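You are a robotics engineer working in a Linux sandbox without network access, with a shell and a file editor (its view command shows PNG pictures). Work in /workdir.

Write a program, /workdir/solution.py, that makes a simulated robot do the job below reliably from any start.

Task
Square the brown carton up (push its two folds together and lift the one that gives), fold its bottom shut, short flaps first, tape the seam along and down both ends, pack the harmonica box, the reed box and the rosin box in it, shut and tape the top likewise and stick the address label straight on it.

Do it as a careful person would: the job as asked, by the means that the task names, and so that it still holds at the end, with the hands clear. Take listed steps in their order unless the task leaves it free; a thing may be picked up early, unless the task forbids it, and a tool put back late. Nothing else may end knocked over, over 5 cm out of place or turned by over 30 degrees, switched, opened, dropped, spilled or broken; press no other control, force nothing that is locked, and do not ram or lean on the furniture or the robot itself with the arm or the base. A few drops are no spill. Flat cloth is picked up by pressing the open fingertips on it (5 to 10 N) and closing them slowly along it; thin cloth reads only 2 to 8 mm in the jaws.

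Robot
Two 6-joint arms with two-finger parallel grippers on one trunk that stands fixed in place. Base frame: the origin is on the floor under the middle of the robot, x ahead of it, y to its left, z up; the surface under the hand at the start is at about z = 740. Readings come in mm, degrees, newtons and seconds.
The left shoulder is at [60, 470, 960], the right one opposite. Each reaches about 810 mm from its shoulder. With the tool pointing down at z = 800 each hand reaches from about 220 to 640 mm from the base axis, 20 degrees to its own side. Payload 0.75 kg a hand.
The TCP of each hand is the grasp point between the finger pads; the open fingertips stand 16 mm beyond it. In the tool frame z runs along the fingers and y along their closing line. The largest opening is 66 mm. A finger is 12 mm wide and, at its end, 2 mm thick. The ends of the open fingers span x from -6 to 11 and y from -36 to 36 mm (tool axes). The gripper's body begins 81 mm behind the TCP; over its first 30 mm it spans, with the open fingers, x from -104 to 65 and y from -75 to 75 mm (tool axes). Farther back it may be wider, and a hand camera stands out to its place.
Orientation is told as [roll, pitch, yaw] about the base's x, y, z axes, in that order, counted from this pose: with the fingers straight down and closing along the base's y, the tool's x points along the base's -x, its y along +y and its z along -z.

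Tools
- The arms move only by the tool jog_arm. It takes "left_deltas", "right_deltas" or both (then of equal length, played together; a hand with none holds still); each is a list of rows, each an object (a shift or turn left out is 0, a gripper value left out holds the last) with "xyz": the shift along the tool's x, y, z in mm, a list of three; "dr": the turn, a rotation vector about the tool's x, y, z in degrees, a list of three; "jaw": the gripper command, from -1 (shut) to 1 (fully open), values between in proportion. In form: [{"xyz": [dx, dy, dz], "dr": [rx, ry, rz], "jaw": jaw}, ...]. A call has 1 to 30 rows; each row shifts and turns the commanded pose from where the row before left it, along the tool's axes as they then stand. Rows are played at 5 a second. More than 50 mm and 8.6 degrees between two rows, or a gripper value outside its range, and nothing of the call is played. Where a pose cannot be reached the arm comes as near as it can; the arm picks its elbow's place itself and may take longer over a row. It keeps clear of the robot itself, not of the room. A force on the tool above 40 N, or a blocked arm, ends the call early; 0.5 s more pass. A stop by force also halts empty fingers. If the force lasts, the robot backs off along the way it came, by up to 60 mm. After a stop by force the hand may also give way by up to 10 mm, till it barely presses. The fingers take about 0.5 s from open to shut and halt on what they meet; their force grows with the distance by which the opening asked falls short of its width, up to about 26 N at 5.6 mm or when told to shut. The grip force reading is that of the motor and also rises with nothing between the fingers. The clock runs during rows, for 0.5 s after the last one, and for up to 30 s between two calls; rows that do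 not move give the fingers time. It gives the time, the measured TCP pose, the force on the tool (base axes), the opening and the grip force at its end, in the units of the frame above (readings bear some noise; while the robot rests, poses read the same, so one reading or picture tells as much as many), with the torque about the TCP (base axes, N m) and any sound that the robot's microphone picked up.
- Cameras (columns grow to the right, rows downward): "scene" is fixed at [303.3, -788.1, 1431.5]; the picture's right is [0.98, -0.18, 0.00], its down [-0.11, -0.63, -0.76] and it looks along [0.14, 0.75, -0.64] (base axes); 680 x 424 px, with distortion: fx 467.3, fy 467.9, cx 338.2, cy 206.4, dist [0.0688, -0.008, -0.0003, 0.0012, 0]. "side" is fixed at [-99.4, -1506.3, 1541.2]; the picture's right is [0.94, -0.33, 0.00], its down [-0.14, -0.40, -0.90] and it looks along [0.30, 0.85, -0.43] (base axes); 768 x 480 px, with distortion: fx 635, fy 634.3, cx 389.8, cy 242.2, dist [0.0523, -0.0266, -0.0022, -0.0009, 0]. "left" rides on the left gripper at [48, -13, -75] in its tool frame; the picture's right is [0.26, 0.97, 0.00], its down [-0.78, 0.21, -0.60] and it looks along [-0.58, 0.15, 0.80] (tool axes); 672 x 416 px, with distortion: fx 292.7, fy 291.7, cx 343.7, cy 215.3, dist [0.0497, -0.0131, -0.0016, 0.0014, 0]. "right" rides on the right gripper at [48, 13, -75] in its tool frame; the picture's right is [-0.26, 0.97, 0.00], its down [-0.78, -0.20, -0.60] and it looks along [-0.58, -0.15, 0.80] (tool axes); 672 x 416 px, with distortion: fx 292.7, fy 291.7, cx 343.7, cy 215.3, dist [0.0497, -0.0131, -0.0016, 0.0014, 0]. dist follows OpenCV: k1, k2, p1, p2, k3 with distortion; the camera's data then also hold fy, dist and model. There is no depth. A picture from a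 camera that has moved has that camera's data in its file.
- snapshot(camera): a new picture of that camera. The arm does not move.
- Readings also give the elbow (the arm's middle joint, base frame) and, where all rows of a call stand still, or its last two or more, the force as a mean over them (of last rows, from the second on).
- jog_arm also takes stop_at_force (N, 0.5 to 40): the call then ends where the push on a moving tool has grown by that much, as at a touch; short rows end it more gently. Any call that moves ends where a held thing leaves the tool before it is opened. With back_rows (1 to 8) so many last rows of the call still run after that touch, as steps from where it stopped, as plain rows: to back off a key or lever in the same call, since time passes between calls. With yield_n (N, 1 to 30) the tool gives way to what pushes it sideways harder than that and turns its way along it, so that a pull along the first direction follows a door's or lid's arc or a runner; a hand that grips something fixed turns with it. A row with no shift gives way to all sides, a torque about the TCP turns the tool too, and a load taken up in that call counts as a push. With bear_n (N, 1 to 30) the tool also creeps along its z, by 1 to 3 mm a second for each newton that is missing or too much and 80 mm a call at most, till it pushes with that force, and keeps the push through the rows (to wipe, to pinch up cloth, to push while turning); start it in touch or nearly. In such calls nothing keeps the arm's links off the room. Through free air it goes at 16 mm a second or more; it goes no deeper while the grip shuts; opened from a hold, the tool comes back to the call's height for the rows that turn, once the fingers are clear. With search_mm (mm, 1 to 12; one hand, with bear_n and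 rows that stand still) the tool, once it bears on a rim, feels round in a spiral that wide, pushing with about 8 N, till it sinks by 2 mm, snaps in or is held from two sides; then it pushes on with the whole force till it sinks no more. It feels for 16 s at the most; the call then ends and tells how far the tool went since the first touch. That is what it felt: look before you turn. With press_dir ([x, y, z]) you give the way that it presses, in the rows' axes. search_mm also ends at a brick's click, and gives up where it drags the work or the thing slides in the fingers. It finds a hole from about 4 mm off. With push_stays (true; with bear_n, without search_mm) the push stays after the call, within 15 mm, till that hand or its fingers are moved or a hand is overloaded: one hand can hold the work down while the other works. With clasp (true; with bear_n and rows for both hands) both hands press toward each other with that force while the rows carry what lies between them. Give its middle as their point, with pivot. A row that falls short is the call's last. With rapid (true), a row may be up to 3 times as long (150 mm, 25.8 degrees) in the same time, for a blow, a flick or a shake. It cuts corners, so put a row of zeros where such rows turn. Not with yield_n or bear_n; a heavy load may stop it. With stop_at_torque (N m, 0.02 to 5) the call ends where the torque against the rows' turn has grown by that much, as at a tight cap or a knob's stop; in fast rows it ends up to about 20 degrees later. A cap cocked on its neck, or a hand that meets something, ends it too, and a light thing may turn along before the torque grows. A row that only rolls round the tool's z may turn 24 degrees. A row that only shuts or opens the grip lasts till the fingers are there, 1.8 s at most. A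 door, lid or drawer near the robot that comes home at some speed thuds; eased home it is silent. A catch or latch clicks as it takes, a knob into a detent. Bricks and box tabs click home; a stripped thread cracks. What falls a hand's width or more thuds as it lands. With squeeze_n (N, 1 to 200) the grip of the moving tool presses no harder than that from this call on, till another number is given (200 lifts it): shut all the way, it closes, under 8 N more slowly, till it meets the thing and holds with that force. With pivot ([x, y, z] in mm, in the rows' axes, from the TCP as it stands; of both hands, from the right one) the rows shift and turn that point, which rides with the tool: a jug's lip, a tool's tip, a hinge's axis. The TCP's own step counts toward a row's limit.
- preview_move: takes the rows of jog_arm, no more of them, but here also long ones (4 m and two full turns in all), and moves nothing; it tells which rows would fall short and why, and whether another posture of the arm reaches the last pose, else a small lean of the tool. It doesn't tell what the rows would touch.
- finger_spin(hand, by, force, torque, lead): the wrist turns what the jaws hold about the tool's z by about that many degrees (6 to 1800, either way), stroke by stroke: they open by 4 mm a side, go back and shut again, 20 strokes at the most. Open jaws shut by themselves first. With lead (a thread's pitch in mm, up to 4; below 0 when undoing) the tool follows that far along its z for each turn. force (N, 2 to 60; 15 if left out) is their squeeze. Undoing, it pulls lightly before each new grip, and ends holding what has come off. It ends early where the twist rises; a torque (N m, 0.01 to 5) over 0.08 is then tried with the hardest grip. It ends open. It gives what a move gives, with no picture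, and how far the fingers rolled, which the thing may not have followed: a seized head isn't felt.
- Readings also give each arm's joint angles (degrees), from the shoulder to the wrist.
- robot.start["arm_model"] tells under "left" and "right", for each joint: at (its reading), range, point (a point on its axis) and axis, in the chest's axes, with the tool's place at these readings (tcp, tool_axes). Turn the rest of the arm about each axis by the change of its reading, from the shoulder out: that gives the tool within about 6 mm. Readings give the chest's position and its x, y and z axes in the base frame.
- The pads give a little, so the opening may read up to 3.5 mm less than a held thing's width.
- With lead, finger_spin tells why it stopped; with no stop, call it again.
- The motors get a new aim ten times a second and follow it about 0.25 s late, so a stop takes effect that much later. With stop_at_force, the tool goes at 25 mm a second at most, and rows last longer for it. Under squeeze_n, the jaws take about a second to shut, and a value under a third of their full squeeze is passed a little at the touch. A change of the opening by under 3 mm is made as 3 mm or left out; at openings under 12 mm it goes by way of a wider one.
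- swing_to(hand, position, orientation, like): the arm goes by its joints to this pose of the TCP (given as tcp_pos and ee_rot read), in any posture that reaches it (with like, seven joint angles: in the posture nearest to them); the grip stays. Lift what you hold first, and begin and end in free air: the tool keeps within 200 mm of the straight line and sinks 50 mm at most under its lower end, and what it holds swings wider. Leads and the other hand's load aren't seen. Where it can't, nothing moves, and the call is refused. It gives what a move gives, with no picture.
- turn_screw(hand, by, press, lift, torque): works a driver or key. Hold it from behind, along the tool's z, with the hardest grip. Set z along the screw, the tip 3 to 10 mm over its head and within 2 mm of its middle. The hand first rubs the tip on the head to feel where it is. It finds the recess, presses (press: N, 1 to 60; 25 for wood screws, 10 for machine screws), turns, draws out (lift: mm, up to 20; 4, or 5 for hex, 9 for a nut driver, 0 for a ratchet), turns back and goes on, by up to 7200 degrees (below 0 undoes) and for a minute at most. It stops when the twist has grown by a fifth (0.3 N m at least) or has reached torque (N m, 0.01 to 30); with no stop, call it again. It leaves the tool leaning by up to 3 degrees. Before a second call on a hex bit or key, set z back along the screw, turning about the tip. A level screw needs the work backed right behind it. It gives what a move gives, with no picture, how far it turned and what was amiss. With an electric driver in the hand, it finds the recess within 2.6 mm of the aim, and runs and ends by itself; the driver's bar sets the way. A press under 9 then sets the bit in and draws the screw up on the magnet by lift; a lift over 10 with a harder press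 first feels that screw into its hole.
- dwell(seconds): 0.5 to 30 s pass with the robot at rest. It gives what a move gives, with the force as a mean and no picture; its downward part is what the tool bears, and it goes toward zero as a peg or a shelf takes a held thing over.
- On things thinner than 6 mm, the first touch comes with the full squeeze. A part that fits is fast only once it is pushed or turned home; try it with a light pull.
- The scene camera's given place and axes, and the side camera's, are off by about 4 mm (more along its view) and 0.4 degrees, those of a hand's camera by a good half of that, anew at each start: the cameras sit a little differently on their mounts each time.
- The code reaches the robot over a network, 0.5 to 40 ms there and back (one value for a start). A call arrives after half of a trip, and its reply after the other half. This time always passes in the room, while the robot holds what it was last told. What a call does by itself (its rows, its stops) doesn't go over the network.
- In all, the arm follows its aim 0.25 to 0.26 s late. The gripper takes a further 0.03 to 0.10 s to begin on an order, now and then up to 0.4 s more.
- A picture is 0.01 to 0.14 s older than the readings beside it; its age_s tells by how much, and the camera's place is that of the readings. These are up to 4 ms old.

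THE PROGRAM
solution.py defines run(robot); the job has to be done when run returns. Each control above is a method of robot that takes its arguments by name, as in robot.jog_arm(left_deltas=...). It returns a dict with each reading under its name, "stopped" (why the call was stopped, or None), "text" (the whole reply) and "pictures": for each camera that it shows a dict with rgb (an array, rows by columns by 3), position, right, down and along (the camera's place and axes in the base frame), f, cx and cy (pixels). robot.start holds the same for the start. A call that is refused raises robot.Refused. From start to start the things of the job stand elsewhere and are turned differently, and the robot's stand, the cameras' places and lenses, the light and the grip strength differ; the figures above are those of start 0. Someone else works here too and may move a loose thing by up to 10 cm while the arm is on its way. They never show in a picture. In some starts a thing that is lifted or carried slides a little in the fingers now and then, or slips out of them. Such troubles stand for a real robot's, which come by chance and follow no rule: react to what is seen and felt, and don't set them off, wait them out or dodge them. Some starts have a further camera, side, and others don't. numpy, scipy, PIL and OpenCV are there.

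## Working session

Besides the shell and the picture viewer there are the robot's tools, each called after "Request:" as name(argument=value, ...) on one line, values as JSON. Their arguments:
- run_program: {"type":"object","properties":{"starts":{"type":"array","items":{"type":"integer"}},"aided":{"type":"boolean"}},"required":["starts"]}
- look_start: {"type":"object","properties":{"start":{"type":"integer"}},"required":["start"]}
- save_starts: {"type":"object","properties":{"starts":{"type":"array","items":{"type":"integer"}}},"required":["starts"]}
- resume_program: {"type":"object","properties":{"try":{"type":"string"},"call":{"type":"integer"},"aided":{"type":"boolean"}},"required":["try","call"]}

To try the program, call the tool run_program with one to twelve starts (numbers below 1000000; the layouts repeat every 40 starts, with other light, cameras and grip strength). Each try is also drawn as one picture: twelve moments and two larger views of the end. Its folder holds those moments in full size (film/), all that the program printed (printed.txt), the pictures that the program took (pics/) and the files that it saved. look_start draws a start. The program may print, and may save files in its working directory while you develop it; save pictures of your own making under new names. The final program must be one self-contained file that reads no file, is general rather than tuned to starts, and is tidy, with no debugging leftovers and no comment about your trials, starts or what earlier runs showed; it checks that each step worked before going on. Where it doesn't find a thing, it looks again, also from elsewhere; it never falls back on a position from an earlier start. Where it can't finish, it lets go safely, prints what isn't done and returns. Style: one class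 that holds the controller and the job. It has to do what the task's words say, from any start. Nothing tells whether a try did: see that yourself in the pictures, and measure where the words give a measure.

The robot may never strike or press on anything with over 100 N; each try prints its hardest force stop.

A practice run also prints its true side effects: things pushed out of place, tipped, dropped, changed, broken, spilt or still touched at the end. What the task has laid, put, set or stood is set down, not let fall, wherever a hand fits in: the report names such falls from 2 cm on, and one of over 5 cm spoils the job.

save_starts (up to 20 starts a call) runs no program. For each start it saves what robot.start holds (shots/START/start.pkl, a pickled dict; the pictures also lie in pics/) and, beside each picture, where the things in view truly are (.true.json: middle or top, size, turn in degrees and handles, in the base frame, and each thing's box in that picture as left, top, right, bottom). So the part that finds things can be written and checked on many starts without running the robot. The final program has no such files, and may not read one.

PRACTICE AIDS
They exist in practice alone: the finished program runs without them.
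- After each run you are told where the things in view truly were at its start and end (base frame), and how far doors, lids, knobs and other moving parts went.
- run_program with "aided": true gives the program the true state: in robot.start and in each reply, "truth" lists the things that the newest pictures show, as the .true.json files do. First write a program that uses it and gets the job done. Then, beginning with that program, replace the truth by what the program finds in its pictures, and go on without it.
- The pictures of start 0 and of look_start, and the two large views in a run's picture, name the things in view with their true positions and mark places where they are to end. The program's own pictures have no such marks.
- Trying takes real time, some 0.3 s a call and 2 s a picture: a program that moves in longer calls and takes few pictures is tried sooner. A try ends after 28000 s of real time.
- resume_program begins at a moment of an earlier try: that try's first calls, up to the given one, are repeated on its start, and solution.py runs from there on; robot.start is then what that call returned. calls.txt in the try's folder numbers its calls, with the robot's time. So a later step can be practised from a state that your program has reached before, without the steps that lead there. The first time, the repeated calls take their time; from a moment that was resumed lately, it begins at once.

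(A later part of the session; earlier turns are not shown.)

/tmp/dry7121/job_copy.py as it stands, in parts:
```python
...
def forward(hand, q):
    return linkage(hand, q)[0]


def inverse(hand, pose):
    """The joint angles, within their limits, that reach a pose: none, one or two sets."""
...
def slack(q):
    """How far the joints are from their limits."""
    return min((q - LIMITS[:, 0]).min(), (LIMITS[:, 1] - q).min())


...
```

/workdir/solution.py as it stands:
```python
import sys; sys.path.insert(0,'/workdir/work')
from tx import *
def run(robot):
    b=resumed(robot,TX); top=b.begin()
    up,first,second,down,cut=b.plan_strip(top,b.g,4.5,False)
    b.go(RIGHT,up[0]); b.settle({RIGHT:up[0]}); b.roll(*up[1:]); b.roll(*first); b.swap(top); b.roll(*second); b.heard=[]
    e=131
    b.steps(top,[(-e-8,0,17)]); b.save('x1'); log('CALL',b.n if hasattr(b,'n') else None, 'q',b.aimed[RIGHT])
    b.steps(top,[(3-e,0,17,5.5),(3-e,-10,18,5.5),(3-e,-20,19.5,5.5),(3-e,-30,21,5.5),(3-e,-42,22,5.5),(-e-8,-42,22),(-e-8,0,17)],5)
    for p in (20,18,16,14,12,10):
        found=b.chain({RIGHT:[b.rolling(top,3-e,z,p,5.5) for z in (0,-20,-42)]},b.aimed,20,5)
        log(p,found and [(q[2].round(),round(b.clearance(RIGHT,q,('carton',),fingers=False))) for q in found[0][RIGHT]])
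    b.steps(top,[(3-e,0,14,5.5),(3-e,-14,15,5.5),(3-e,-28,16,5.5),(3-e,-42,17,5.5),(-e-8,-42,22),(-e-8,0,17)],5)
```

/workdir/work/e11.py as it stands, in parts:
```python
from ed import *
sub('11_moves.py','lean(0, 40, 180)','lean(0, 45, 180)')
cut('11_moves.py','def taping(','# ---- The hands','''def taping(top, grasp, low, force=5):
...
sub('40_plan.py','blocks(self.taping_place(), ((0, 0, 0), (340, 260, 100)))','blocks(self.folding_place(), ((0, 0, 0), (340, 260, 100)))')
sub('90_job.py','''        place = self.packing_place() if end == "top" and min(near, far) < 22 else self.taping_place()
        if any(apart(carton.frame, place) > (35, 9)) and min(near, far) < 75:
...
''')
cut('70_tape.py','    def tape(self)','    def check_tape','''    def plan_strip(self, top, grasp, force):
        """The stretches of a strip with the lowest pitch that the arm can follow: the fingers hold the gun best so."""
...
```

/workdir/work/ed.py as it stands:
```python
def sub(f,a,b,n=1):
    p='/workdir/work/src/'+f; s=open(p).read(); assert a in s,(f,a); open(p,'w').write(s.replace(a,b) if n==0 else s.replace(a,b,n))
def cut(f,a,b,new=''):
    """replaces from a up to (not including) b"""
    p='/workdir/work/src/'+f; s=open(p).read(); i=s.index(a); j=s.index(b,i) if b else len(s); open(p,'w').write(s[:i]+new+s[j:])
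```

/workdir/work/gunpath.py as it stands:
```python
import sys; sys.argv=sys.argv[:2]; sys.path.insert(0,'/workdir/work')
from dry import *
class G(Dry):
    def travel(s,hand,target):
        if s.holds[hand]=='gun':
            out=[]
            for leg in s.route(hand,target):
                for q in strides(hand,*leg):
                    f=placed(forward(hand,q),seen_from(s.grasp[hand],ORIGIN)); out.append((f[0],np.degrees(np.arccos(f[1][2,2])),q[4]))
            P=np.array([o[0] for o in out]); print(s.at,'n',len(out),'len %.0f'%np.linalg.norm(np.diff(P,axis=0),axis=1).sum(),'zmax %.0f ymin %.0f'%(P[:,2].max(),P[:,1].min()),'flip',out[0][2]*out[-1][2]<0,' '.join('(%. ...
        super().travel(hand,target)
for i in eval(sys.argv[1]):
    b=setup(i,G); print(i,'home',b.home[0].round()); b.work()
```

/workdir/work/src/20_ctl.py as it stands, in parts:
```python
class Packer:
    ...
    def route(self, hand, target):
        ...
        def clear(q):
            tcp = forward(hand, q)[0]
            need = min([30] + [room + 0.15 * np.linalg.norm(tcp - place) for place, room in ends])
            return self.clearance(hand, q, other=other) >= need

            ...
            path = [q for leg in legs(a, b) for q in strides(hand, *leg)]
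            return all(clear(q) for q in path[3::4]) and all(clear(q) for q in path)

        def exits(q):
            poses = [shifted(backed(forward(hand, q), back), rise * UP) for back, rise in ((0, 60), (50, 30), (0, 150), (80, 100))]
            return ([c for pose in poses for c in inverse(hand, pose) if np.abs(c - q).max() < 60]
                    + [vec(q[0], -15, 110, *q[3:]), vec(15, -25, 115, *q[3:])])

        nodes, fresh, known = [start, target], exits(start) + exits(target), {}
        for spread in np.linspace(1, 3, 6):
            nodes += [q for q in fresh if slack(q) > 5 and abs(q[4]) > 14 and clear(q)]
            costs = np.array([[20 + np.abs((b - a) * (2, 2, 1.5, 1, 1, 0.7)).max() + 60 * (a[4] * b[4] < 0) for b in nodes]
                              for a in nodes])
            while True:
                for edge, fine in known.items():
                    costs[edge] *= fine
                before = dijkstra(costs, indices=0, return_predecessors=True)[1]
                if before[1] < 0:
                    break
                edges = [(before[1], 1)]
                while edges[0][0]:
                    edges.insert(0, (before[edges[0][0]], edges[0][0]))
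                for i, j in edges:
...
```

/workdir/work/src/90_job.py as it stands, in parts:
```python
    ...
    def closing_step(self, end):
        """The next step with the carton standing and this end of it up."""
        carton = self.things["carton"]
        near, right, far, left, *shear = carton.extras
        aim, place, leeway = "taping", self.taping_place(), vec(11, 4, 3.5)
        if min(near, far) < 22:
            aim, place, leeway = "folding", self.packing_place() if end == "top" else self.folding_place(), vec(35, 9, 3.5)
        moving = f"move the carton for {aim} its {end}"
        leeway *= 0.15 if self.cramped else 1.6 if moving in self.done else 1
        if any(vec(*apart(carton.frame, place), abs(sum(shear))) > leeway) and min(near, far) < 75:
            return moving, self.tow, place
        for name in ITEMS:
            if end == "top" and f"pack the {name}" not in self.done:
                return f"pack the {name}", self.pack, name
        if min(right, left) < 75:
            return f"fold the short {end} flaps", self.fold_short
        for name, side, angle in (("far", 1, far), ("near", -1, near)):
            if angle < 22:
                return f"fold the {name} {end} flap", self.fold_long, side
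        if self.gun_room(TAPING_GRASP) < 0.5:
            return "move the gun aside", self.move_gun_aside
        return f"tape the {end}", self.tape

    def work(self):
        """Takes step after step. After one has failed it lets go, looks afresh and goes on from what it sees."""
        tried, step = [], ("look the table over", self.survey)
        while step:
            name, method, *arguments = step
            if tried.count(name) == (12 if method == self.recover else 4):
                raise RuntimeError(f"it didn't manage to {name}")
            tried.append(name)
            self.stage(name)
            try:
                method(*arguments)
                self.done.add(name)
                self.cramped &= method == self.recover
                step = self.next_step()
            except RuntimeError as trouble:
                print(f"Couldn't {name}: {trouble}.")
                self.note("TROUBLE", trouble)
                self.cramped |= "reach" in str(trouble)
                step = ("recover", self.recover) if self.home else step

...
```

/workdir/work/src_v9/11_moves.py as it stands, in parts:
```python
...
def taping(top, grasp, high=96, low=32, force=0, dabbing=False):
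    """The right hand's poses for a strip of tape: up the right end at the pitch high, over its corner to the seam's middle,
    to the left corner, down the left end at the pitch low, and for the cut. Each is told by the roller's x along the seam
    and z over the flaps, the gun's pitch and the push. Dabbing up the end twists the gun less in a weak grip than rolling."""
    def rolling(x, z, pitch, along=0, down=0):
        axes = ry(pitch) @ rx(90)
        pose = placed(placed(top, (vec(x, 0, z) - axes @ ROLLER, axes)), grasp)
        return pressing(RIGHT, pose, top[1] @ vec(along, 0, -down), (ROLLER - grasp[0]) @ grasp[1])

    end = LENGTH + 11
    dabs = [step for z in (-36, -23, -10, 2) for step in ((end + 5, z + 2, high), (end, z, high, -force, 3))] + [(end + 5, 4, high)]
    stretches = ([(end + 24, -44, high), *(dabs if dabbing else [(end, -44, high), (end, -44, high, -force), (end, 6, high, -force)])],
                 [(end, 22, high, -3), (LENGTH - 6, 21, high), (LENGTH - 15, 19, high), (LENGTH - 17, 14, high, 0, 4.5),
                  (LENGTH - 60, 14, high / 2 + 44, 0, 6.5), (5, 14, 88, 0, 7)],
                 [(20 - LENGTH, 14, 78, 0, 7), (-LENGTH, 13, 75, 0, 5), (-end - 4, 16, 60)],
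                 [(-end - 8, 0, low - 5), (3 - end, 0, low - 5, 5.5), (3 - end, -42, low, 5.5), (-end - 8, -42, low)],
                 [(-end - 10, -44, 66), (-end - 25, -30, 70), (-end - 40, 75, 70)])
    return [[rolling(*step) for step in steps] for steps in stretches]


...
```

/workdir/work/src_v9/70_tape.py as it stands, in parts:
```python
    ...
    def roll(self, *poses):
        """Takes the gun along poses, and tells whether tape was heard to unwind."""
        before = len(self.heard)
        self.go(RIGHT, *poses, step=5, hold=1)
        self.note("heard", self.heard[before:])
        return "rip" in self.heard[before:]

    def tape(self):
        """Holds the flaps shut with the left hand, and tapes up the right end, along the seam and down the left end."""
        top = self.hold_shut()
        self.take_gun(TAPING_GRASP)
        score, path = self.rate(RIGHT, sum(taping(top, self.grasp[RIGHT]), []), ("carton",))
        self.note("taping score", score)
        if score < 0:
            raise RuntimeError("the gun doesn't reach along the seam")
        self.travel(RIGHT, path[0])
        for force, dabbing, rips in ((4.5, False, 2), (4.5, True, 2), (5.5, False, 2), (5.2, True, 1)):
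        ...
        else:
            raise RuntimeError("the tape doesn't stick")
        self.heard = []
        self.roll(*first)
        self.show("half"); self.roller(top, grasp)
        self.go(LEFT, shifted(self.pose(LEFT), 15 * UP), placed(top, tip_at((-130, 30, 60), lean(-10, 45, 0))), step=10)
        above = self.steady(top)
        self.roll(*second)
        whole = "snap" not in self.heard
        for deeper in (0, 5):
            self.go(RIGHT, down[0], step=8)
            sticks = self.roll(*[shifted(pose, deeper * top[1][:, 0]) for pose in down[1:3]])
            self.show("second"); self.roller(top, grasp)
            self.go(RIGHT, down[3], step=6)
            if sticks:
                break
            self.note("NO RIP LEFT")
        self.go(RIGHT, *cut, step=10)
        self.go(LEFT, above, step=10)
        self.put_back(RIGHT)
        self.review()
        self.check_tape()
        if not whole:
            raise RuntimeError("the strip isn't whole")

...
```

```bash
cd /workdir/work; python3 - <<'E'
from ed import *
sub('20_ctl.py',"""        nodes, fresh, known = [start, target], exits(start) + exits(target), {}
""","""        def halfways(share):
            q = start + share * (target - start)
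            line = ends[0][0] + share * (ends[1][0] - ends[0][0])
            poses = [(line + by, forward(hand, q)[1]) for by in ((0, 0, 0), (0, 0, 70), (-60, -40 * SIDE[hand], 30))]
            return [c for pose in poses for c in inverse(hand, pose) if np.abs(c - q).max() < 60]

        nodes, fresh, known = [start, target], exits(start) + exits(target), {}
        if self.holds[hand] == "gun":
            fresh += halfways(0.25) + halfways(0.5) + halfways(0.75)
""")
E
grep -n "^SIDE" src/*.py; grep -n "def between" -A 5 src/*.py;  OMP_NUM_THREADS=1 timeout 500 python3 gunpath.py "[30,1,20,17]" 2>&1 | grep "^tape\|home" | cut -c1-260
```

```text
src/00_head.py:19:SIDE, OTHER = {LEFT: -1, RIGHT: 1}, {LEFT: RIGHT, RIGHT: LEFT}
src/10_geom.py:212:def between(start, end, count):
src/10_geom.py-213-    """So many frames from start to end, both included."""
src/10_geom.py-214-    return [(start[0] + share * (end[0] - start[0]), start[1] @ turn(share * turn_between(start[1], end[1])))
src/10_geom.py-215-            for share in np.linspace(0, 1, count)]
src/10_geom.py-216-
src/10_geom.py-217-
30 home [ 397. -604.  769.]
tape the bottom n 38 len 335 zmax 1019 ymin -595 flip False (435,-595,884 t4) (473,-529,909 t29) (491,-475,926 t54) (503,-440,942 t75) (520,-392,972 t87) (529,-329,1009 t90) (530,-311,1019 t90)
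tape the bottom n 57 len 798 zmax 1148 ymin -604 flip False (265,-35,1148 t87) (266,-177,1129 t62) (280,-268,1076 t49) (368,-289,1058 t44) (475,-412,1004 t30) (439,-592,873 t3) (427,-604,859 t0)
tape the top n 43 len 558 zmax 1113 ymin -595 flip False (435,-595,886 t4) (480,-517,939 t34) (496,-444,984 t64) (498,-386,1028 t91) (495,-339,1081 t107) (524,-312,996 t96) (530,-311,934 t90)
tape the top n 57 len 752 zmax 1073 ymin -604 flip False (265,-35,1065 t88) (259,-166,1073 t60) (276,-238,996 t47) (315,-282,958 t38) (439,-384,946 t25) (436,-587,869 t2) (427,-604,859 t0)
1 home [ 415. -593.  769.]
tape the bottom n 36 len 685 zmax 1184 ymin -656 flip False (428,-607,903 t5) (475,-656,1115 t37) (504,-584,1146 t59) (526,-491,1095 t77) (533,-402,1052 t89) (530,-311,1019 t90) (530,-311,1019 t90)
tape the bottom n 61 len 946 zmax 1152 ymin -593 flip False (284,-43,1152 t89) (401,-401,1120 t82) (320,-534,1013 t67) (333,-491,934 t41) (399,-533,922 t12) (415,-593,859 t0) (415,-593,859 t0)
tape the top n 38 len 551 zmax 1113 ymin -585 flip False (420,-585,884 t4) (449,-528,917 t34) (471,-473,956 t63) (488,-415,1008 t88) (495,-348,1077 t104) (524,-312,996 t96) (530,-311,934 t90)
tape the top n 52 len 681 zmax 1074 ymin -593 flip False (264,-35,1067 t88) (262,-173,1074 t65) (282,-283,1028 t45) (338,-323,977 t27) (411,-416,929 t13) (421,-576,867 t1) (415,-593,859 t0)
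20 home [ 499. -550.  769.]
tape the bottom n 34 len 290 zmax 1019 ymin -541 flip False (499,-541,880 t4) (496,-503,884 t27) (497,-483,891 t49) (510,-473,910 t66) (528,-432,946 t76) (533,-352,993 t85) (530,-311,1019 t90)
tape the bottom n 49 len 813 zmax 1220 ymin -550 flip False (263,-25,1145 t88) (286,-73,1106 t76) (300,-107,1126 t64) (346,-158,1185 t54) (466,-281,1133 t37) (521,-488,925 t9) (499,-550,859 t0)
tape the top n 36 len 507 zmax 1113 ymin -540 flip False (501,-540,886 t5) (506,-477,929 t37) (506,-423,973 t67) (504,-375,1029 t93) (494,-325,1101 t107) (530,-311,934 t90) (530,-311,934 t90)
tape the top n 45 len 846 zmax 1220 ymin -550 flip False (263,-29,1061 t88) (284,-91,1044 t71) (312,-125,1104 t57) (374,-198,1208 t50) (515,-371,1040 t25) (499,-550,859 tnan)
17 home [ 436. -654.  769.]
tape the bottom n 40 len 759 zmax 1211 ymin -703 flip False (447,-666,904 t4) (481,-702,1146 t37) (517,-606,1166 t59) (541,-495,1105 t79) (541,-395,1054 t91) (530,-311,1019 t90)
tape the bottom n 69 len 981 zmax 1256 ymin -654 flip False (262,-23,1145 t88) (280,-69,1114 t73) (339,-124,1199 t61) (439,-282,1161 t47) (382,-448,951 t26) (437,-605,883 t6) (436,-654,859 t0)
tape the top n 33 len 401 zmax 934 ymin -646 flip False (433,-646,886 t3) (400,-597,914 t23) (412,-552,917 t43) (451,-499,915 t63) (491,-433,918 t78) (523,-345,928 t88) (530,-311,934 t90)
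tape the top n 52 len 758 zmax 1073 ymin -654 flip False (265,-36,1067 t88) (264,-184,1073 t65) (290,-295,1030 t47) (355,-336,990 t30) (446,-445,944 t16) (445,-635,869 t2) (436,-654,859 t0)
```

```bash
cd /workdir/work; python3 - <<'E'
from ed import *
cut('20_ctl.py',"        def halfways(share):","            while True:\n                for edge, fine","""        def halfways(share):
            q, line = start + share * (target - start), ends[0][0] + share * (ends[1][0] - ends[0][0])
            poses = [(line + by, forward(hand, q)[1]) for by in itertools.product((-60, 0, 60), (0,), (0, 70))]
            return [c for pose in poses for c in inverse(hand, pose) if np.abs(c - q).max() < 60]

        def cost(a, b):
            height = forward(hand, (a + b) / 2)[0][2] - TABLE if heavy else 100
            return 20 + np.abs((b - a) * (2, 2, 1.5, 1, 1, 0.7)).max() * height / 100 + 60 * (a[4] * b[4] < 0)

        heavy = self.holds[hand] == "gun"  # it is carried low
        nodes, fresh, known = [start, target], exits(start) + exits(target), {}
        fresh += [q for share in (0.2, 0.4, 0.6, 0.8) if heavy for q in halfways(share)]
        for spread in np.linspace(1, 3, 6):
            nodes += [q for q in fresh if slack(q) > 5 and abs(q[4]) > 14 and clear(q)]
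            costs = np.array([[cost(a, b) for b in nodes] for a in nodes])
""")
E
sed -n '/def route/,/finds no free way/p' src/20_ctl.py | tail -38 | head -24;  time OMP_NUM_THREADS=1 timeout 500 python3 gunpath.py "[30,1,20,17]" 2>&1 | grep "^tape\|home\|Error" | cut -c1-260
```

```text
            poses = [shifted(backed(forward(hand, q), back), rise * UP) for back, rise in ((0, 60), (50, 30), (0, 150), (80, 100))]
            return ([c for pose in poses for c in inverse(hand, pose) if np.abs(c - q).max() < 60]
                    + [vec(q[0], -15, 110, *q[3:]), vec(15, -25, 115, *q[3:])])

        def halfways(share):
            q, line = start + share * (target - start), ends[0][0] + share * (ends[1][0] - ends[0][0])
            poses = [(line + by, forward(hand, q)[1]) for by in itertools.product((-60, 0, 60), (0,), (0, 70))]
            return [c for pose in poses for c in inverse(hand, pose) if np.abs(c - q).max() < 60]

        def cost(a, b):
            height = forward(hand, (a + b) / 2)[0][2] - TABLE if heavy else 100
            return 20 + np.abs((b - a) * (2, 2, 1.5, 1, 1, 0.7)).max() * height / 100 + 60 * (a[4] * b[4] < 0)

        heavy = self.holds[hand] == "gun"  # it is carried low
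        nodes, fresh, known = [start, target], exits(start) + exits(target), {}
        fresh += [q for share in (0.2, 0.4, 0.6, 0.8) if heavy for q in halfways(share)]
        for spread in np.linspace(1, 3, 6):
            nodes += [q for q in fresh if slack(q) > 5 and abs(q[4]) > 14 and clear(q)]
            costs = np.array([[cost(a, b) for b in nodes] for a in nodes])
            while True:
                for edge, fine in known.items():
                    costs[edge] *= fine
                before = dijkstra(costs, indices=0, return_predecessors=True)[1]
                if before[1] < 0:
30 home [ 397. -604.  769.]
tape the bottom n 38 len 335 zmax 1019 ymin -595 flip False (435,-595,884 t4) (473,-529,909 t29) (491,-475,926 t54) (503,-440,942 t75) (520,-392,972 t87) (529,-329,1009 t90) (530,-311,1019 t90)
tape the bottom n 59 len 764 zmax 1152 ymin -604 flip False (263,-33,1150 t88) (275,-155,1135 t65) (323,-243,1069 t49) (366,-333,1043 t40) (468,-409,1013 t33) (460,-569,900 t9) (427,-604,859 t0)
tape the top n 43 len 558 zmax 1113 ymin -595 flip False (435,-595,886 t4) (480,-517,939 t34) (496,-444,984 t64) (498,-386,1028 t91) (495,-339,1081 t107) (524,-312,996 t96) (530,-311,934 t90)
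tape the top n 56 len 842 zmax 1062 ymin -604 flip False (266,-40,1062 t87) (240,-213,1036 t57) (251,-214,1031 t40) (374,-250,1016 t32) (472,-408,963 t20) (427,-604,859 t0) (427,-604,859 t0)
1 home [ 415. -593.  769.]
tape the bottom n 36 len 685 zmax 1184 ymin -656 flip False (428,-607,903 t5) (475,-656,1115 t37) (504,-584,1146 t59) (526,-491,1095 t77) (533,-402,1052 t89) (530,-311,1019 t90) (530,-311,1019 t90)
tape the bottom n 61 len 946 zmax 1152 ymin -593 flip False (284,-43,1152 t89) (401,-401,1120 t82) (320,-534,1013 t67) (333,-491,934 t41) (399,-533,922 t12) (415,-593,859 t0) (415,-593,859 t0)
tape the top n 38 len 579 zmax 1113 ymin -581 flip False (419,-581,880 t4) (432,-500,889 t31) (448,-442,917 t58) (476,-398,982 t85) (492,-344,1069 t104) (524,-312,996 t96) (530,-311,934 t90)
tape the top n 52 len 781 zmax 1064 ymin -593 flip False (264,-39,1064 t88) (245,-208,1043 t62) (334,-255,1033 t48) (384,-314,966 t30) (433,-419,919 t15) (423,-577,865 t1) (415,-593,859 t0)
20 home [ 499. -550.  769.]
tape the bottom n 34 len 290 zmax 1019 ymin -541 flip False (499,-541,880 t4) (496,-503,884 t27) (497,-483,891 t49) (510,-473,910 t66) (528,-432,946 t76) (533,-352,993 t85) (530,-311,1019 t90)
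tape the bottom n 49 len 813 zmax 1220 ymin -550 flip False (263,-25,1145 t88) (286,-73,1106 t76) (300,-107,1126 t64) (346,-158,1185 t54) (466,-281,1133 t37) (521,-488,925 t9) (499,-550,859 t0)
tape the top n 36 len 539 zmax 1113 ymin -537 flip False (499,-537,881 t4) (490,-462,891 t34) (491,-412,930 t64) (499,-370,1005 t90) (494,-324,1098 t107) (530,-311,934 t90) (530,-311,934 t90)
tape the top n 50 len 661 zmax 1085 ymin -550 flip False (265,-33,1069 t88) (299,-151,1068 t67) (381,-236,1002 t48) (452,-348,972 t27) (499,-459,933 t10) (499,-550,859 tnan)
17 home [ 436. -654.  769.]
tape the bottom n 38 len 419 zmax 1052 ymin -641 flip False (439,-641,884 t3) (451,-555,912 t27) (495,-499,954 t48) (526,-440,996 t67) (547,-380,1044 t81) (536,-326,1026 t89) (530,-311,1019 t90)
tape the bottom n 54 len 827 zmax 1148 ymin -654 flip False (266,-39,1148 t88) (256,-223,1106 t65) (279,-292,1066 t45) (380,-379,1031 t35) (454,-458,974 t21) (459,-608,891 t6) (436,-654,859 t0)
tape the top n 31 len 362 zmax 934 ymin -643 flip False (444,-643,881 t4) (482,-575,887 t26) (509,-508,892 t48) (530,-442,899 t67) (550,-372,914 t82) (530,-311,934 t90) (530,-311,934 t90)
tape the top n 52 len 827 zmax 1065 ymin -654 flip False (266,-39,1065 t88) (258,-215,1045 t65) (250,-262,1014 t41) (351,-295,975 t25) (449,-425,933 t13) (445,-634,867 t1) (436,-654,859 t0)
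real	1m33.990s
user	1m33.777s
sys	0m0.060s
```

```bash
cd /workdir/work; python3 - <<'E'
from ed import *
sub('20_ctl.py',"itertools.product((-60, 0, 60), (0,), (0, 70))","itertools.product((-70, 0, 60), (0,), (0, 60, 120))")
sub('70_tape.py','''        """Takes the gun along poses, and tells whether tape was heard to unwind."""''','''        """Takes the gun along poses, and tells how often tape was heard to unwind."""''')
sub('70_tape.py','''        return "rip" in self.heard[before:]''','''        return self.heard[before:].count("rip")''')
sub('70_tape.py','''            sticks = self.roll(''','''            rips = self.roll(''')
sub('70_tape.py','''            if sticks:
''','''            if rips > 1:
''')
sub('70_tape.py','''        whole = "snap" not in self.heard
''','''        if "snap" not in self.heard:
            self.done.add(seam)
''')
sub('70_tape.py','''        if not whole:
''','''        if seam not in self.done:
''')
sub('70_tape.py','''    def tape(self):
''','''    def tape(self, seam):
''')
sub('90_job.py','''return f"tape the {end}", self.tape''','''return f"tape the {end}", self.tape, f"cover the {end} seam"''')
sub('90_job.py',"(12 if method == self.recover else 4)","(15 if method == self.recover else 5)")
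sub('11_moves.py',"(3 - end, 0, low - 5, 5.5), (3 - end, -42, low, 5.5)","(5 - end, 0, low - 5, 5.5), (5 - end, -42, low, 5.5)")
E
time OMP_NUM_THREADS=1 timeout 500 python3 gunpath.py "[1,20]" 2>&1 | grep "^tape\|home\|Error" | cut -c1-60; cat strip.py | head -40
```

```text
1 home [ 415. -593.  769.]
tape the bottom n 36 len 685 zmax 1184 ymin -656 flip False 
tape the bottom n 61 len 946 zmax 1152 ymin -593 flip False 
tape the top n 38 len 579 zmax 1113 ymin -581 flip False (41
tape the top n 53 len 664 zmax 1076 ymin -593 flip False (26
20 home [ 499. -550.  769.]
tape the bottom n 34 len 290 zmax 1019 ymin -541 flip False 
tape the bottom n 51 len 697 zmax 1150 ymin -550 flip False 
tape the top n 36 len 539 zmax 1113 ymin -537 flip False (49
tape the top n 49 len 653 zmax 1075 ymin -550 flip False (26
"""builds the final single file from src"""
import glob,re,ast,sys,builtins
s=''.join(open(f).read() for f in sorted(glob.glob('/workdir/work/src/*.py')))
s=re.sub(r'^ *self\.(show|note|roller|stage)\(.*\n','',s,flags=re.M)
s=re.sub(r'^ *self\.debug = .*\n','',s,flags=re.M)
s=s.replace('except self.robot.Refused as refusal:\n            return False','except self.robot.Refused:\n            return False')
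t=ast.parse(s)
names=[n.id for n in ast.walk(t) if isinstance(n,ast.Name) and isinstance(n.ctx,ast.Load)]+[n.attr for n in ast.walk(t) if isinstance(n,ast.Attribute)]
for n in ast.walk(t):
    if isinstance(n,ast.FunctionDef):
        if n.name not in names and n.name not in('run','__init__'): print('unused def',n.name)
        loads={m.id for m in ast.walk(n) if isinstance(m,ast.Name) and isinstance(m.ctx,ast.Load)}
        for m in ast.walk(n):
            v=m.id if isinstance(m,ast.Name) and isinstance(m.ctx,ast.Store) else m.arg if isinstance(m,ast.arg) else None
            if v and v not in loads and v not in('_','self'): print('unused local',n.name,v)
for n in t.body:
    if isinstance(n,ast.Assign):
        for m in ast.walk(n):
            if isinstance(m,ast.Name) and isinstance(m.ctx,ast.Store) and m.id not in names: print('unused const',m.id)
open(sys.argv[1] if sys.argv[1:] else '/workdir/work/final.py','w').write(s)
L=s.splitlines(); print(len(L),'lines, over 130:',sum(len(l)>130 for l in L),'max',max(map(len,L)))
real	0m46.133s
user	0m45.898s
sys	0m0.133s
```

```bash
cd /workdir; cp -r work/src work/src_v10; cp work/stub.py solution.py; cat solution.py; cd work; (OMP_NUM_THREADS=1 timeout 500 python3 dry.py "[24,35]" &  OMP_NUM_THREADS=1 timeout 500 python3 dry.py "[14,29]"; wait) 2>&1 | cut -c1-150
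```

```text
import sys; sys.path.insert(0,'/workdir/work')
from dev import *
def run(robot):
    Dev.fix=False; Dev(robot).go_on()
24 OK t=1189 calls 435 cpu 9 min score 2
14 OK t=1343 calls 497 cpu 22 min score 2
29 OK t=1211 calls 438 cpu 9 min score 2
35 OK t=1259 calls 461 cpu 33 min score 2
```

Request:
run_program(starts=[114,116,117,118,84,85,93,94,97,99,100,101], aided=true)

```text
start 114: the program ran to its end; ended at 1748 s after 920 calls; force stops 0; side effects: none; picture: runs/080_start114/film.png
truly, at the start (base frame, mm): brown carton middle [348.0, -150.0, 742.0], turned -63.0 degrees; harmonica box middle [330.0, 299.0, 755.0], turned 49.0 degrees; brown carton inside top [308.0, -171.0, 828.0], turned -63.0 degrees; reed box middle [341.0, 135.0, 753.0], turned -123.0 degrees; rosin box middle [443.0, 284.0, 754.0], turned 51.0 degrees; address label middle [454.0, 131.0, 815.0], turned -91.0 degrees; brown carton left wall middle [332.0, -119.0, 749.0], turned to 2.0 degrees (shut 90.0, open 0.0); brown carton left bottom flap middle [252.0, -160.0, 749.0], turned to 0.0 degrees (shut 90.0, open 0.0); brown carton left top flap middle [411.0, -78.0, 749.0], turned to 0.0 degrees (shut 90.0, open 0.0); brown carton front bottom flap middle [264.0, -193.0, 742.0], turned to 0.0 degrees (shut 90.0, open 0.0); brown carton front top flap middle [431.0, -107.0, 742.0], turned to 0.0 degrees (shut 90.0, open 0.0); label feeder middle [480.0, 130.0, 777.0], turned -91.0 degrees; brown carton back wall middle [426.0, -301.0, 752.0], turned to 178.0 degrees (shut 90.0, open 0.0); brown carton back bottom flap middle [343.0, -344.0, 752.0], turned to 0.0 degrees (shut 90.0, open 0.0); brown carton back top flap middle [509.0, -258.0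, 752.0], turned to 0.0 degrees (shut 90.0, open 0.0); brown carton right wall middle [442.0, -332.0, 745.0], turned to 2.0 degrees (shut 90.0, open 0.0)
truly, at the end (base frame, mm): brown carton middle [444.0, -79.0, 792.0], turned -44.0 degrees; address label middle [407.0, -112.0, 845.0], turned -133.0 degrees; blue tape gun middle [322.0, -585.0, 769.0], turned 20.0 degrees; brown carton right top flap middle [441.0, -199.0, 839.0], turned to 90.4 degrees (shut 90.0, open 0.0); brown carton back top flap middle [357.0, -176.0, 843.0], turned to 90.2 degrees (shut 90.0, open 0.0); brown carton back wall middle [327.0, -207.0, 792.0], turned to 91.9 degrees (shut 90.0, open 0.0); brown carton right wall middle [473.0, -228.0, 792.0], turned to 88.1 degrees (shut 90.0, open 0.0); brown carton front top flap middle [414.0, -110.0, 843.0], turned to 90.3 degrees (shut 90.0, open 0.0)
truly, parts that move: brown carton left wall turns from 90 (shut) to 0 (open) degrees: 2 at the start, 2 to 135 on the way, 88.1 at the end; brown carton left bottom flap turns from 90 (shut) to 0 (open) degrees: 0 at the start, 0 to 145.5 on the way, 89.7 at the end; brown carton left top flap turns from 90 (shut) to 0 (open) degrees: 0 at the start, 0 to 150.6 on the way, 91.6 at the end; brown carton front bottom flap turns from 90 (shut) to 0 (open) degrees: 0 at the start, 0 to 90.3 on the way, 90 at the end; brown carton front top flap turns from 90 (shut) to 0 (open) degrees: 0 at the start, -1.1 to 90.3 on the way, 90.3 at the end; brown carton back wall turns from 90 (shut) to 0 (open) degrees: 178 at the start, 45 to 178 on the way, 91.9 at the end; brown carton back bottom flap turns from 90 (shut) to 0 (open) degrees: 0 at the start, -1.6 to 90.3 on the way, 90 at the end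; brown carton back top flap turns from 90 (shut) to 0 (open) degrees: 0 at the start, 0 to 90.3 on the way, 90.2 at the end
Couldn't put the harmonica box aside: a move was stopped: stopped in row 6 (left hand): the held thing left the tool; the commanded pose is now the measured one.

start 116: the program ran to its end; ended at 2041 s after 1089 calls; force stops 0; side effects: post label is still touched; picture: runs/080_start116/film.png
truly, at the start (base frame, mm): brown carton middle [462.0, -110.0, 742.0], turned -108.0 degrees; harmonica box middle [302.0, 166.0, 755.0], turned 29.0 degrees; brown carton inside top [419.0, -97.0, 828.0], turned -108.0 degrees; reed box middle [261.0, 1.0, 753.0], turned 15.0 degrees; rosin box middle [426.0, 201.0, 754.0], turned 4.0 degrees; address label middle [538.0, 112.0, 815.0], turned -96.0 degrees; brown carton front bottom flap middle [372.0, -82.0, 742.0], turned to 0.0 degrees (shut 90.0, open 0.0); brown carton left bottom flap middle [386.0, -49.0, 749.0], turned to 0.0 degrees (shut 90.0, open 0.0); brown carton back bottom flap middle [321.0, -244.0, 752.0], turned to 0.0 degrees (shut 90.0, open 0.0); brown carton left wall middle [472.0, -77.0, 749.0], turned to 2.0 degrees (shut 90.0, open 0.0); brown carton right bottom flap middle [314.0, -278.0, 745.0], turned to -0.0 degrees (shut 90.0, open 0.0); brown carton back wall middle [410.0, -272.0, 752.0], turned to 178.0 degrees (shut 90.0, open 0.0); brown carton right wall middle [399.0, -306.0, 745.0], turned to 2.0 degrees (shut 90.0, open 0.0); brown carton left top flap middle [558.0, -104.0, 749.0], turned to 0.0 degrees (shut 90.0, open 0.0); brown carton front top flap middle [551.0, -138.0, 742.0], turned to 0.0 degrees (shut 90.0, open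 0.0); brown carton back top flap middle [499.0, -300.0, 752.0], turned to 0.0 degrees (shut 90.0, open 0.0)
truly, at the end (base frame, mm): brown carton middle [582.0, -40.0, 864.0], turned 102.0 degrees; brown carton inside top [557.0, -135.0, 863.0], turned 102.0 degrees; address label middle [344.0, 495.0, 1031.0], turned 121.0 degrees; blue tape gun middle [449.0, -563.0, 769.0], turned -12.0 degrees; brown carton left bottom flap middle [555.0, -136.0, 942.0], turned to 89.7 degrees (shut 90.0, open 0.0); brown carton back bottom flap middle [561.0, -179.0, 864.0], turned to 90.0 degrees (shut 90.0, open 0.0); brown carton left wall middle [601.0, -126.0, 985.0], turned to 90.3 degrees (shut 90.0, open 0.0); brown carton back wall middle [620.0, -210.0, 864.0], turned to 89.7 degrees (shut 90.0, open 0.0)
truly, parts that move: brown carton front bottom flap turns from 90 (shut) to 0 (open) degrees: 0 at the start, -0.1 to 90.3 on the way, 90 at the end; brown carton left bottom flap turns from 90 (shut) to 0 (open) degrees: 0 at the start, 0 to 149.9 on the way, 89.7 at the end; brown carton back bottom flap turns from 90 (shut) to 0 (open) degrees: 0 at the start, -1.3 to 90.3 on the way, 90 at the end; brown carton left wall turns from 90 (shut) to 0 (open) degrees: 2 at the start, 2 to 135 on the way, 90.3 at the end; brown carton right bottom flap turns from 90 (shut) to 0 (open) degrees: -0 at the start, -0 to 146.8 on the way, 89.7 at the end; brown carton back wall turns from 90 (shut) to 0 (open) degrees: 178 at the start, 45 to 178 on the way, 89.7 at the end; brown carton right wall turns from 90 (shut) to 0 (open) degrees: 2 at the start, 2 to 135 on the way, 90.3 at the end; brown carton left top flap turns from 90 (shut) to 0 (open) degrees: 0 at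 the start, 0 to 135.6 on the way, 90 at the end
Couldn't put the reed box aside: a move was stopped: stopped in row 6 (left hand): the held thing left the tool; the commanded pose is now the measured one.
Couldn't put the rosin box aside: the rosin box has moved.
Couldn't press the label down: the label on top isn't found.
Couldn't recover: the carton isn't found.
Couldn't recover: the carton isn't found.
Couldn't recover: the carton isn't found.
Couldn't recover: the carton isn't found.
Couldn't recover: the carton isn't found.
Couldn't recover: the carton isn't found.
Couldn't recover: the carton isn't found.
Couldn't recover: the carton isn't found.
Couldn't recover: the carton isn't found.
Couldn't recover: the carton isn't found.
Couldn't recover: the carton isn't found.
Couldn't recover: the carton isn't found.
Couldn't recover: the carton isn't found.
Giving up, as it didn't manage to recover. Not done: press the label down.

start 117: the program ran to its end; ended at 1485 s after 773 calls; force stops 0; side effects: none; picture: runs/080_start117/film.png
truly, at the start (base frame, mm): brown carton middle [411.0, -188.0, 742.0], turned -92.0 degrees; harmonica box middle [280.0, 102.0, 755.0], turned 69.0 degrees; brown carton inside top [366.0, -187.0, 828.0], turned -92.0 degrees; reed box middle [389.0, 73.0, 753.0], turned 25.0 degrees; rosin box middle [496.0, 231.0, 754.0], turned 64.0 degrees; address label middle [570.0, 59.0, 815.0], turned -111.0 degrees; brown carton left wall middle [412.0, -153.0, 749.0], turned to 2.0 degrees (shut 90.0, open 0.0); brown carton left bottom flap middle [322.0, -150.0, 749.0], turned to 0.0 degrees (shut 90.0, open 0.0); brown carton front bottom flap middle [317.0, -185.0, 742.0], turned to 0.0 degrees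 (shut 90.0, open 0.0); brown carton left top flap middle [502.0, -157.0, 749.0], turned to 0.0 degrees (shut 90.0, open 0.0); brown carton front top flap middle [505.0, -192.0, 742.0], turned to 0.0 degrees (shut 90.0, open 0.0); brown carton back wall middle [404.0, -358.0, 752.0], turned to 178.0 degrees (shut 90.0, open 0.0); brown carton back bottom flap middle [310.0, -354.0, 752.0], turned to 0.0 degrees (shut 90.0, open 0.0); brown carton back top flap middle [498.0, -362.0, 752.0], turned to 0.0 degrees (shut 90.0, open 0.0); brown carton right wall middle [403.0, -393.0, 745.0], turned to 2.0 degrees (shut 90.0, open 0.0); brown carton right bottom flap middle [313.0, -390.0, 745.0], turned to -0.0 degrees (shut 90.0, open 0.0)
truly, at the end (base frame, mm): brown carton middle [441.0, -80.0, 792.0], turned -42.0 degrees; address label middle [408.0, -108.0, 845.0], turned -133.0 degrees; blue tape gun middle [412.0, -622.0, 769.0], turned 16.0 degrees; brown carton right top flap middle [441.0, -198.0, 839.0], turned to 90.8 degrees (shut 90.0, open 0.0); brown carton back top flap middle [355.0, -178.0, 843.0], turned to 90.2 degrees (shut 90.0, open 0.0); brown carton back wall middle [326.0, -210.0, 792.0], turned to 91.2 degrees (shut 90.0, open 0.0); brown carton right wall middle [473.0, -227.0, 792.0], turned to 88.8 degrees (shut 90.0, open 0.0); brown carton front top flap middle [411.0, -111.0, 843.0], turned to 90.3 degrees (shut 90.0, open 0.0)
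truly, parts that move: brown carton left wall turns from 90 (shut) to 0 (open) degrees: 2 at the start, 2 to 135 on the way, 88.8 at the end; brown carton left bottom flap turns from 90 (shut) to 0 (open) degrees: 0 at the start, 0 to 147.6 on the way, 89.7 at the end; brown carton front bottom flap turns from 90 (shut) to 0 (open) degrees: 0 at the start, -0.6 to 90.3 on the way, 90 at the end; brown carton left top flap turns from 90 (shut) to 0 (open) degrees: 0 at the start, 0 to 151.1 on the way, 92.1 at the end; brown carton front top flap turns from 90 (shut) to 0 (open) degrees: 0 at the start, -1 to 90.4 on the way, 90.3 at the end; brown carton back wall turns from 90 (shut) to 0 (open) degrees: 178 at the start, 45 to 178 on the way, 91.2 at the end; brown carton back bottom flap turns from 90 (shut) to 0 (open) degrees: 0 at the start, -1.5 to 90.3 on the way, 90 at the end; brown carton back top flap turns from 90 (shut) to 0 (open) degrees: 0 at the start, -0.6 to 90.3 on the way, 90.2 at the end

start 118: the program ran to its end; ended at 1508 s after 809 calls; force stops 0; side effects: none; picture: runs/080_start118/film.png
truly, at the start (base frame, mm): brown carton middle [440.0, -215.0, 742.0], turned -90.0 degrees; harmonica box middle [336.0, -18.0, 755.0], turned 33.0 degrees; brown carton inside top [395.0, -215.0, 828.0], turned -90.0 degrees; reed box middle [495.0, 130.0, 753.0], turned 170.0 degrees; rosin box middle [347.0, 147.0, 754.0], turned 25.0 degrees; address label middle [570.0, 20.0, 815.0], turned -90.0 degrees; brown carton left wall middle [440.0, -180.0, 749.0], turned to 2.0 degrees (shut 90.0, open 0.0); brown carton back wall middle [440.0, -385.0, 752.0], turned to 178.0 degrees (shut 90.0, open 0.0); brown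 carton front bottom flap middle [346.0, -215.0, 742.0], turned to 0.0 degrees (shut 90.0, open 0.0); brown carton left bottom flap middle [350.0, -180.0, 749.0], turned to 0.0 degrees (shut 90.0, open 0.0); brown carton back bottom flap middle [346.0, -385.0, 752.0], turned to 0.0 degrees (shut 90.0, open 0.0); label feeder middle [596.0, 20.0, 777.0], turned -90.0 degrees; brown carton right wall middle [440.0, -420.0, 745.0], turned to 2.0 degrees (shut 90.0, open 0.0); brown carton front top flap middle [534.0, -215.0, 742.0], turned to 0.0 degrees (shut 90.0, open 0.0); brown carton left top flap middle [530.0, -180.0, 749.0], turned to 0.0 degrees (shut 90.0, open 0.0); brown carton right bottom flap middle [350.0, -420.0, 745.0], turned to -0.0 degrees (shut 90.0, open 0.0)
truly, at the end (base frame, mm): brown carton middle [445.0, -98.0, 792.0], turned -43.0 degrees; address label middle [410.0, -129.0, 845.0], turned -132.0 degrees; brown carton right top flap middle [443.0, -216.0, 839.0], turned to 90.6 degrees (shut 90.0, open 0.0); brown carton back top flap middle [356.0, -194.0, 843.0], turned to 90.3 degrees (shut 90.0, open 0.0); blue tape gun middle [474.0, -632.0, 769.0], turned 10.0 degrees; brown carton back wall middle [327.0, -226.0, 792.0], turned to 90.4 degrees (shut 90.0, open 0.0); brown carton right wall middle [475.0, -245.0, 792.0], turned to 89.6 degrees (shut 90.0, open 0.0); brown carton front top flap middle [415.0, -130.0, 843.0], turned to 90.3 degrees (shut 90.0, open 0.0); brown carton back bottom flap middle [356.0, -194.0, 742.0], turned to 90.0 degrees (shut 90.0, open 0.0)
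truly, parts that move: brown carton left wall turns from 90 (shut) to 0 (open) degrees: 2 at the start, 2 to 135 on the way, 89.6 at the end; brown carton back wall turns from 90 (shut) to 0 (open) degrees: 178 at the start, 45 to 178 on the way, 90.4 at the end; brown carton front bottom flap turns from 90 (shut) to 0 (open) degrees: 0 at the start, 0 to 90.3 on the way, 90 at the end; brown carton left bottom flap turns from 90 (shut) to 0 (open) degrees: 0 at the start, 0 to 146.4 on the way, 89.7 at the end; brown carton back bottom flap turns from 90 (shut) to 0 (open) degrees: 0 at the start, -1.6 to 90.3 on the way, 90 at the end; brown carton right wall turns from 90 (shut) to 0 (open) degrees: 2 at the start, 2 to 135 on the way, 89.6 at the end; brown carton front top flap turns from 90 (shut) to 0 (open) degrees: 0 at the start, -1.3 to 90.3 on the way, 90.3 at the end; brown carton left top flap turns from 90 (shut) to 0 (open) degrees: 0 at the start, 0 to 150 on the way, 91.2 at the end

start 84: the program ran to its end; ended at 1491 s after 786 calls; force stops 0; side effects: none; picture: runs/080_start84/film.png
truly, at the start (base frame, mm): brown carton middle [465.0, -217.0, 742.0], turned -82.0 degrees; harmonica box middle [288.0, -7.0, 755.0], turned -101.0 degrees; brown carton inside top [421.0, -223.0, 828.0], turned -82.0 degrees; reed box middle [459.0, 28.0, 753.0], turned 49.0 degrees; rosin box middle [348.0, 186.0, 754.0], turned 13.0 degrees; address label middle [559.0, 66.0, 815.0], turned -87.0 degrees; brown carton back bottom flap middle [396.0, -398.0, 752.0], turned to 0.0 degrees (shut 90.0, open 0.0); brown carton back wall middle [489.0, -385.0, 752.0], turned to 178.0 degrees (shut 90.0, open 0.0); label feeder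 middle [585.0, 67.0, 777.0], turned -87.0 degrees; brown carton right bottom flap middle [405.0, -432.0, 745.0], turned to -0.0 degrees (shut 90.0, open 0.0); brown carton right wall middle [494.0, -420.0, 745.0], turned to 2.0 degrees (shut 90.0, open 0.0); brown carton front bottom flap middle [372.0, -230.0, 742.0], turned to 0.0 degrees (shut 90.0, open 0.0); brown carton left bottom flap middle [371.0, -195.0, 749.0], turned to 0.0 degrees (shut 90.0, open 0.0); brown carton left wall middle [460.0, -182.0, 749.0], turned to 2.0 degrees (shut 90.0, open 0.0); brown carton back top flap middle [582.0, -372.0, 752.0], turned to 0.0 degrees (shut 90.0, open 0.0); brown carton right top flap middle [583.0, -407.0, 745.0], turned to -0.0 degrees (shut 90.0, open 0.0)
truly, at the end (base frame, mm): brown carton middle [447.0, -72.0, 792.0], turned -42.0 degrees; address label middle [413.0, -103.0, 845.0], turned -133.0 degrees; blue tape gun middle [453.0, -630.0, 769.0], turned 28.0 degrees; brown carton back top flap middle [360.0, -169.0, 843.0], turned to 90.2 degrees (shut 90.0, open 0.0); brown carton right top flap middle [448.0, -189.0, 838.0], turned to 91.8 degrees (shut 90.0, open 0.0); brown carton back wall middle [331.0, -201.0, 792.0], turned to 89.7 degrees (shut 90.0, open 0.0); brown carton right wall middle [480.0, -218.0, 792.0], turned to 90.3 degrees (shut 90.0, open 0.0); brown carton front top flap middle [419.0, -104.0, 843.0], turned to 90.3 degrees (shut 90.0, open 0.0)
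truly, parts that move: brown carton back bottom flap turns from 90 (shut) to 0 (open) degrees: 0 at the start, -2 to 90.3 on the way, 90 at the end; brown carton back wall turns from 90 (shut) to 0 (open) degrees: 178 at the start, 45 to 178 on the way, 89.7 at the end; brown carton right bottom flap turns from 90 (shut) to 0 (open) degrees: -0 at the start, -0 to 150.6 on the way, 89.7 at the end; brown carton right wall turns from 90 (shut) to 0 (open) degrees: 2 at the start, 2 to 135 on the way, 90.3 at the end; brown carton front bottom flap turns from 90 (shut) to 0 (open) degrees: 0 at the start, 0 to 90.3 on the way, 90 at the end; brown carton left bottom flap turns from 90 (shut) to 0 (open) degrees: 0 at the start, 0 to 148.9 on the way, 89.7 at the end; brown carton left wall turns from 90 (shut) to 0 (open) degrees: 2 at the start, 2 to 135 on the way, 90.3 at the end; brown carton back top flap turns from 90 (shut) to 0 (open) degrees: 0 at the start, 0 to 90.3 on the way, 90.2 at the end

start 85: the program ran to its end; ended at 1586 s after 854 calls; force stops 0; side effects: none; picture: runs/080_start85/film.png
truly, at the start (base frame, mm): brown carton middle [420.0, -201.0, 742.0], turned -107.0 degrees; harmonica box middle [273.0, 60.0, 755.0], turned -112.0 degrees; brown carton inside top [378.0, -188.0, 828.0], turned -107.0 degrees; reed box middle [393.0, 18.0, 753.0], turned -51.0 degrees; rosin box middle [438.0, 209.0, 754.0], turned -176.0 degrees; address label middle [500.0, 21.0, 815.0], turned -90.0 degrees; brown carton back wall middle [369.0, -364.0, 752.0], turned to 178.0 degrees (shut 90.0, open 0.0); brown carton back top flap middle [459.0, -392.0, 752.0], turned to 0.0 degrees (shut 90.0, open 0.0); brown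 carton right wall middle [359.0, -397.0, 745.0], turned to 2.0 degrees (shut 90.0, open 0.0); label feeder middle [526.0, 21.0, 777.0], turned -90.0 degrees; brown carton right top flap middle [444.0, -424.0, 745.0], turned to -0.0 degrees (shut 90.0, open 0.0); brown carton front top flap middle [510.0, -230.0, 742.0], turned to 0.0 degrees (shut 90.0, open 0.0); brown carton left wall middle [431.0, -168.0, 749.0], turned to 2.0 degrees (shut 90.0, open 0.0); brown carton back bottom flap middle [280.0, -335.0, 752.0], turned to 0.0 degrees (shut 90.0, open 0.0); brown carton left top flap middle [517.0, -195.0, 749.0], turned to 0.0 degrees (shut 90.0, open 0.0); brown carton right bottom flap middle [273.0, -370.0, 745.0], turned to -0.0 degrees (shut 90.0, open 0.0)
truly, at the end (base frame, mm): brown carton middle [426.0, -96.0, 792.0], turned -43.0 degrees; address label middle [389.0, -131.0, 846.0], turned -130.0 degrees; brown carton right top flap middle [426.0, -215.0, 839.0], turned to 90.0 degrees (shut 90.0, open 0.0); brown carton back top flap middle [341.0, -194.0, 843.0], turned to 90.2 degrees (shut 90.0, open 0.0); brown carton back wall middle [312.0, -226.0, 792.0], turned to 91.3 degrees (shut 90.0, open 0.0); brown carton right wall middle [459.0, -243.0, 792.0], turned to 88.7 degrees (shut 90.0, open 0.0); blue tape gun middle [427.0, -687.0, 769.0], turned 14.0 degrees; brown carton front top flap middle [397.0, -127.0, 843.0], turned to 90.3 degrees (shut 90.0, open 0.0)
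truly, parts that move: brown carton back wall turns from 90 (shut) to 0 (open) degrees: 178 at the start, 45 to 178 on the way, 91.3 at the end; brown carton back top flap turns from 90 (shut) to 0 (open) degrees: 0 at the start, -0.8 to 90.3 on the way, 90.2 at the end; brown carton right wall turns from 90 (shut) to 0 (open) degrees: 2 at the start, 2 to 135 on the way, 88.7 at the end; brown carton right top flap turns from 90 (shut) to 0 (open) degrees: -0 at the start, -0.1 to 148.8 on the way, 90 at the end; brown carton front top flap turns from 90 (shut) to 0 (open) degrees: 0 at the start, -1.3 to 90.3 on the way, 90.3 at the end; brown carton left wall turns from 90 (shut) to 0 (open) degrees: 2 at the start, 2 to 135 on the way, 88.7 at the end; brown carton back bottom flap turns from 90 (shut) to 0 (open) degrees: 0 at the start, -1.5 to 90.3 on the way, 90 at the end; brown carton left top flap turns from 90 (shut) to 0 (open) degrees: 0 at the start, 0 to 150.1 on the way, 90 at the end

start 93: the program ran to its end; ended at 1637 s after 887 calls; force stops 0; side effects: none; picture: runs/080_start93/film.png
truly, at the start (base frame, mm): brown carton middle [449.0, -222.0, 742.0], turned -77.0 degrees; harmonica box middle [491.0, 194.0, 755.0], turned -170.0 degrees; brown carton inside top [405.0, -233.0, 828.0], turned -77.0 degrees; reed box middle [360.0, 1.0, 753.0], turned -39.0 degrees; rosin box middle [331.0, 104.0, 754.0], turned 59.0 degrees; address label middle [564.0, 47.0, 815.0], turned -75.0 degrees; brown carton left bottom flap middle [353.0, -209.0, 749.0], turned to 0.0 degrees (shut 90.0, open 0.0); brown carton front bottom flap middle [357.0, -244.0, 742.0], turned to 0.0 degrees (shut 90.0, open 0.0); brown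 carton left wall middle [440.0, -188.0, 749.0], turned to 2.0 degrees (shut 90.0, open 0.0); label feeder middle [590.0, 54.0, 777.0], turned -75.0 degrees; brown carton back bottom flap middle [397.0, -409.0, 752.0], turned to 0.0 degrees (shut 90.0, open 0.0); brown carton left top flap middle [528.0, -167.0, 749.0], turned to 0.0 degrees (shut 90.0, open 0.0); brown carton back wall middle [488.0, -387.0, 752.0], turned to 178.0 degrees (shut 90.0, open 0.0); brown carton front top flap middle [540.0, -200.0, 742.0], turned to 0.0 degrees (shut 90.0, open 0.0); brown carton right bottom flap middle [409.0, -443.0, 745.0], turned to -0.0 degrees (shut 90.0, open 0.0); brown carton right wall middle [497.0, -422.0, 745.0], turned to 2.0 degrees (shut 90.0, open 0.0)
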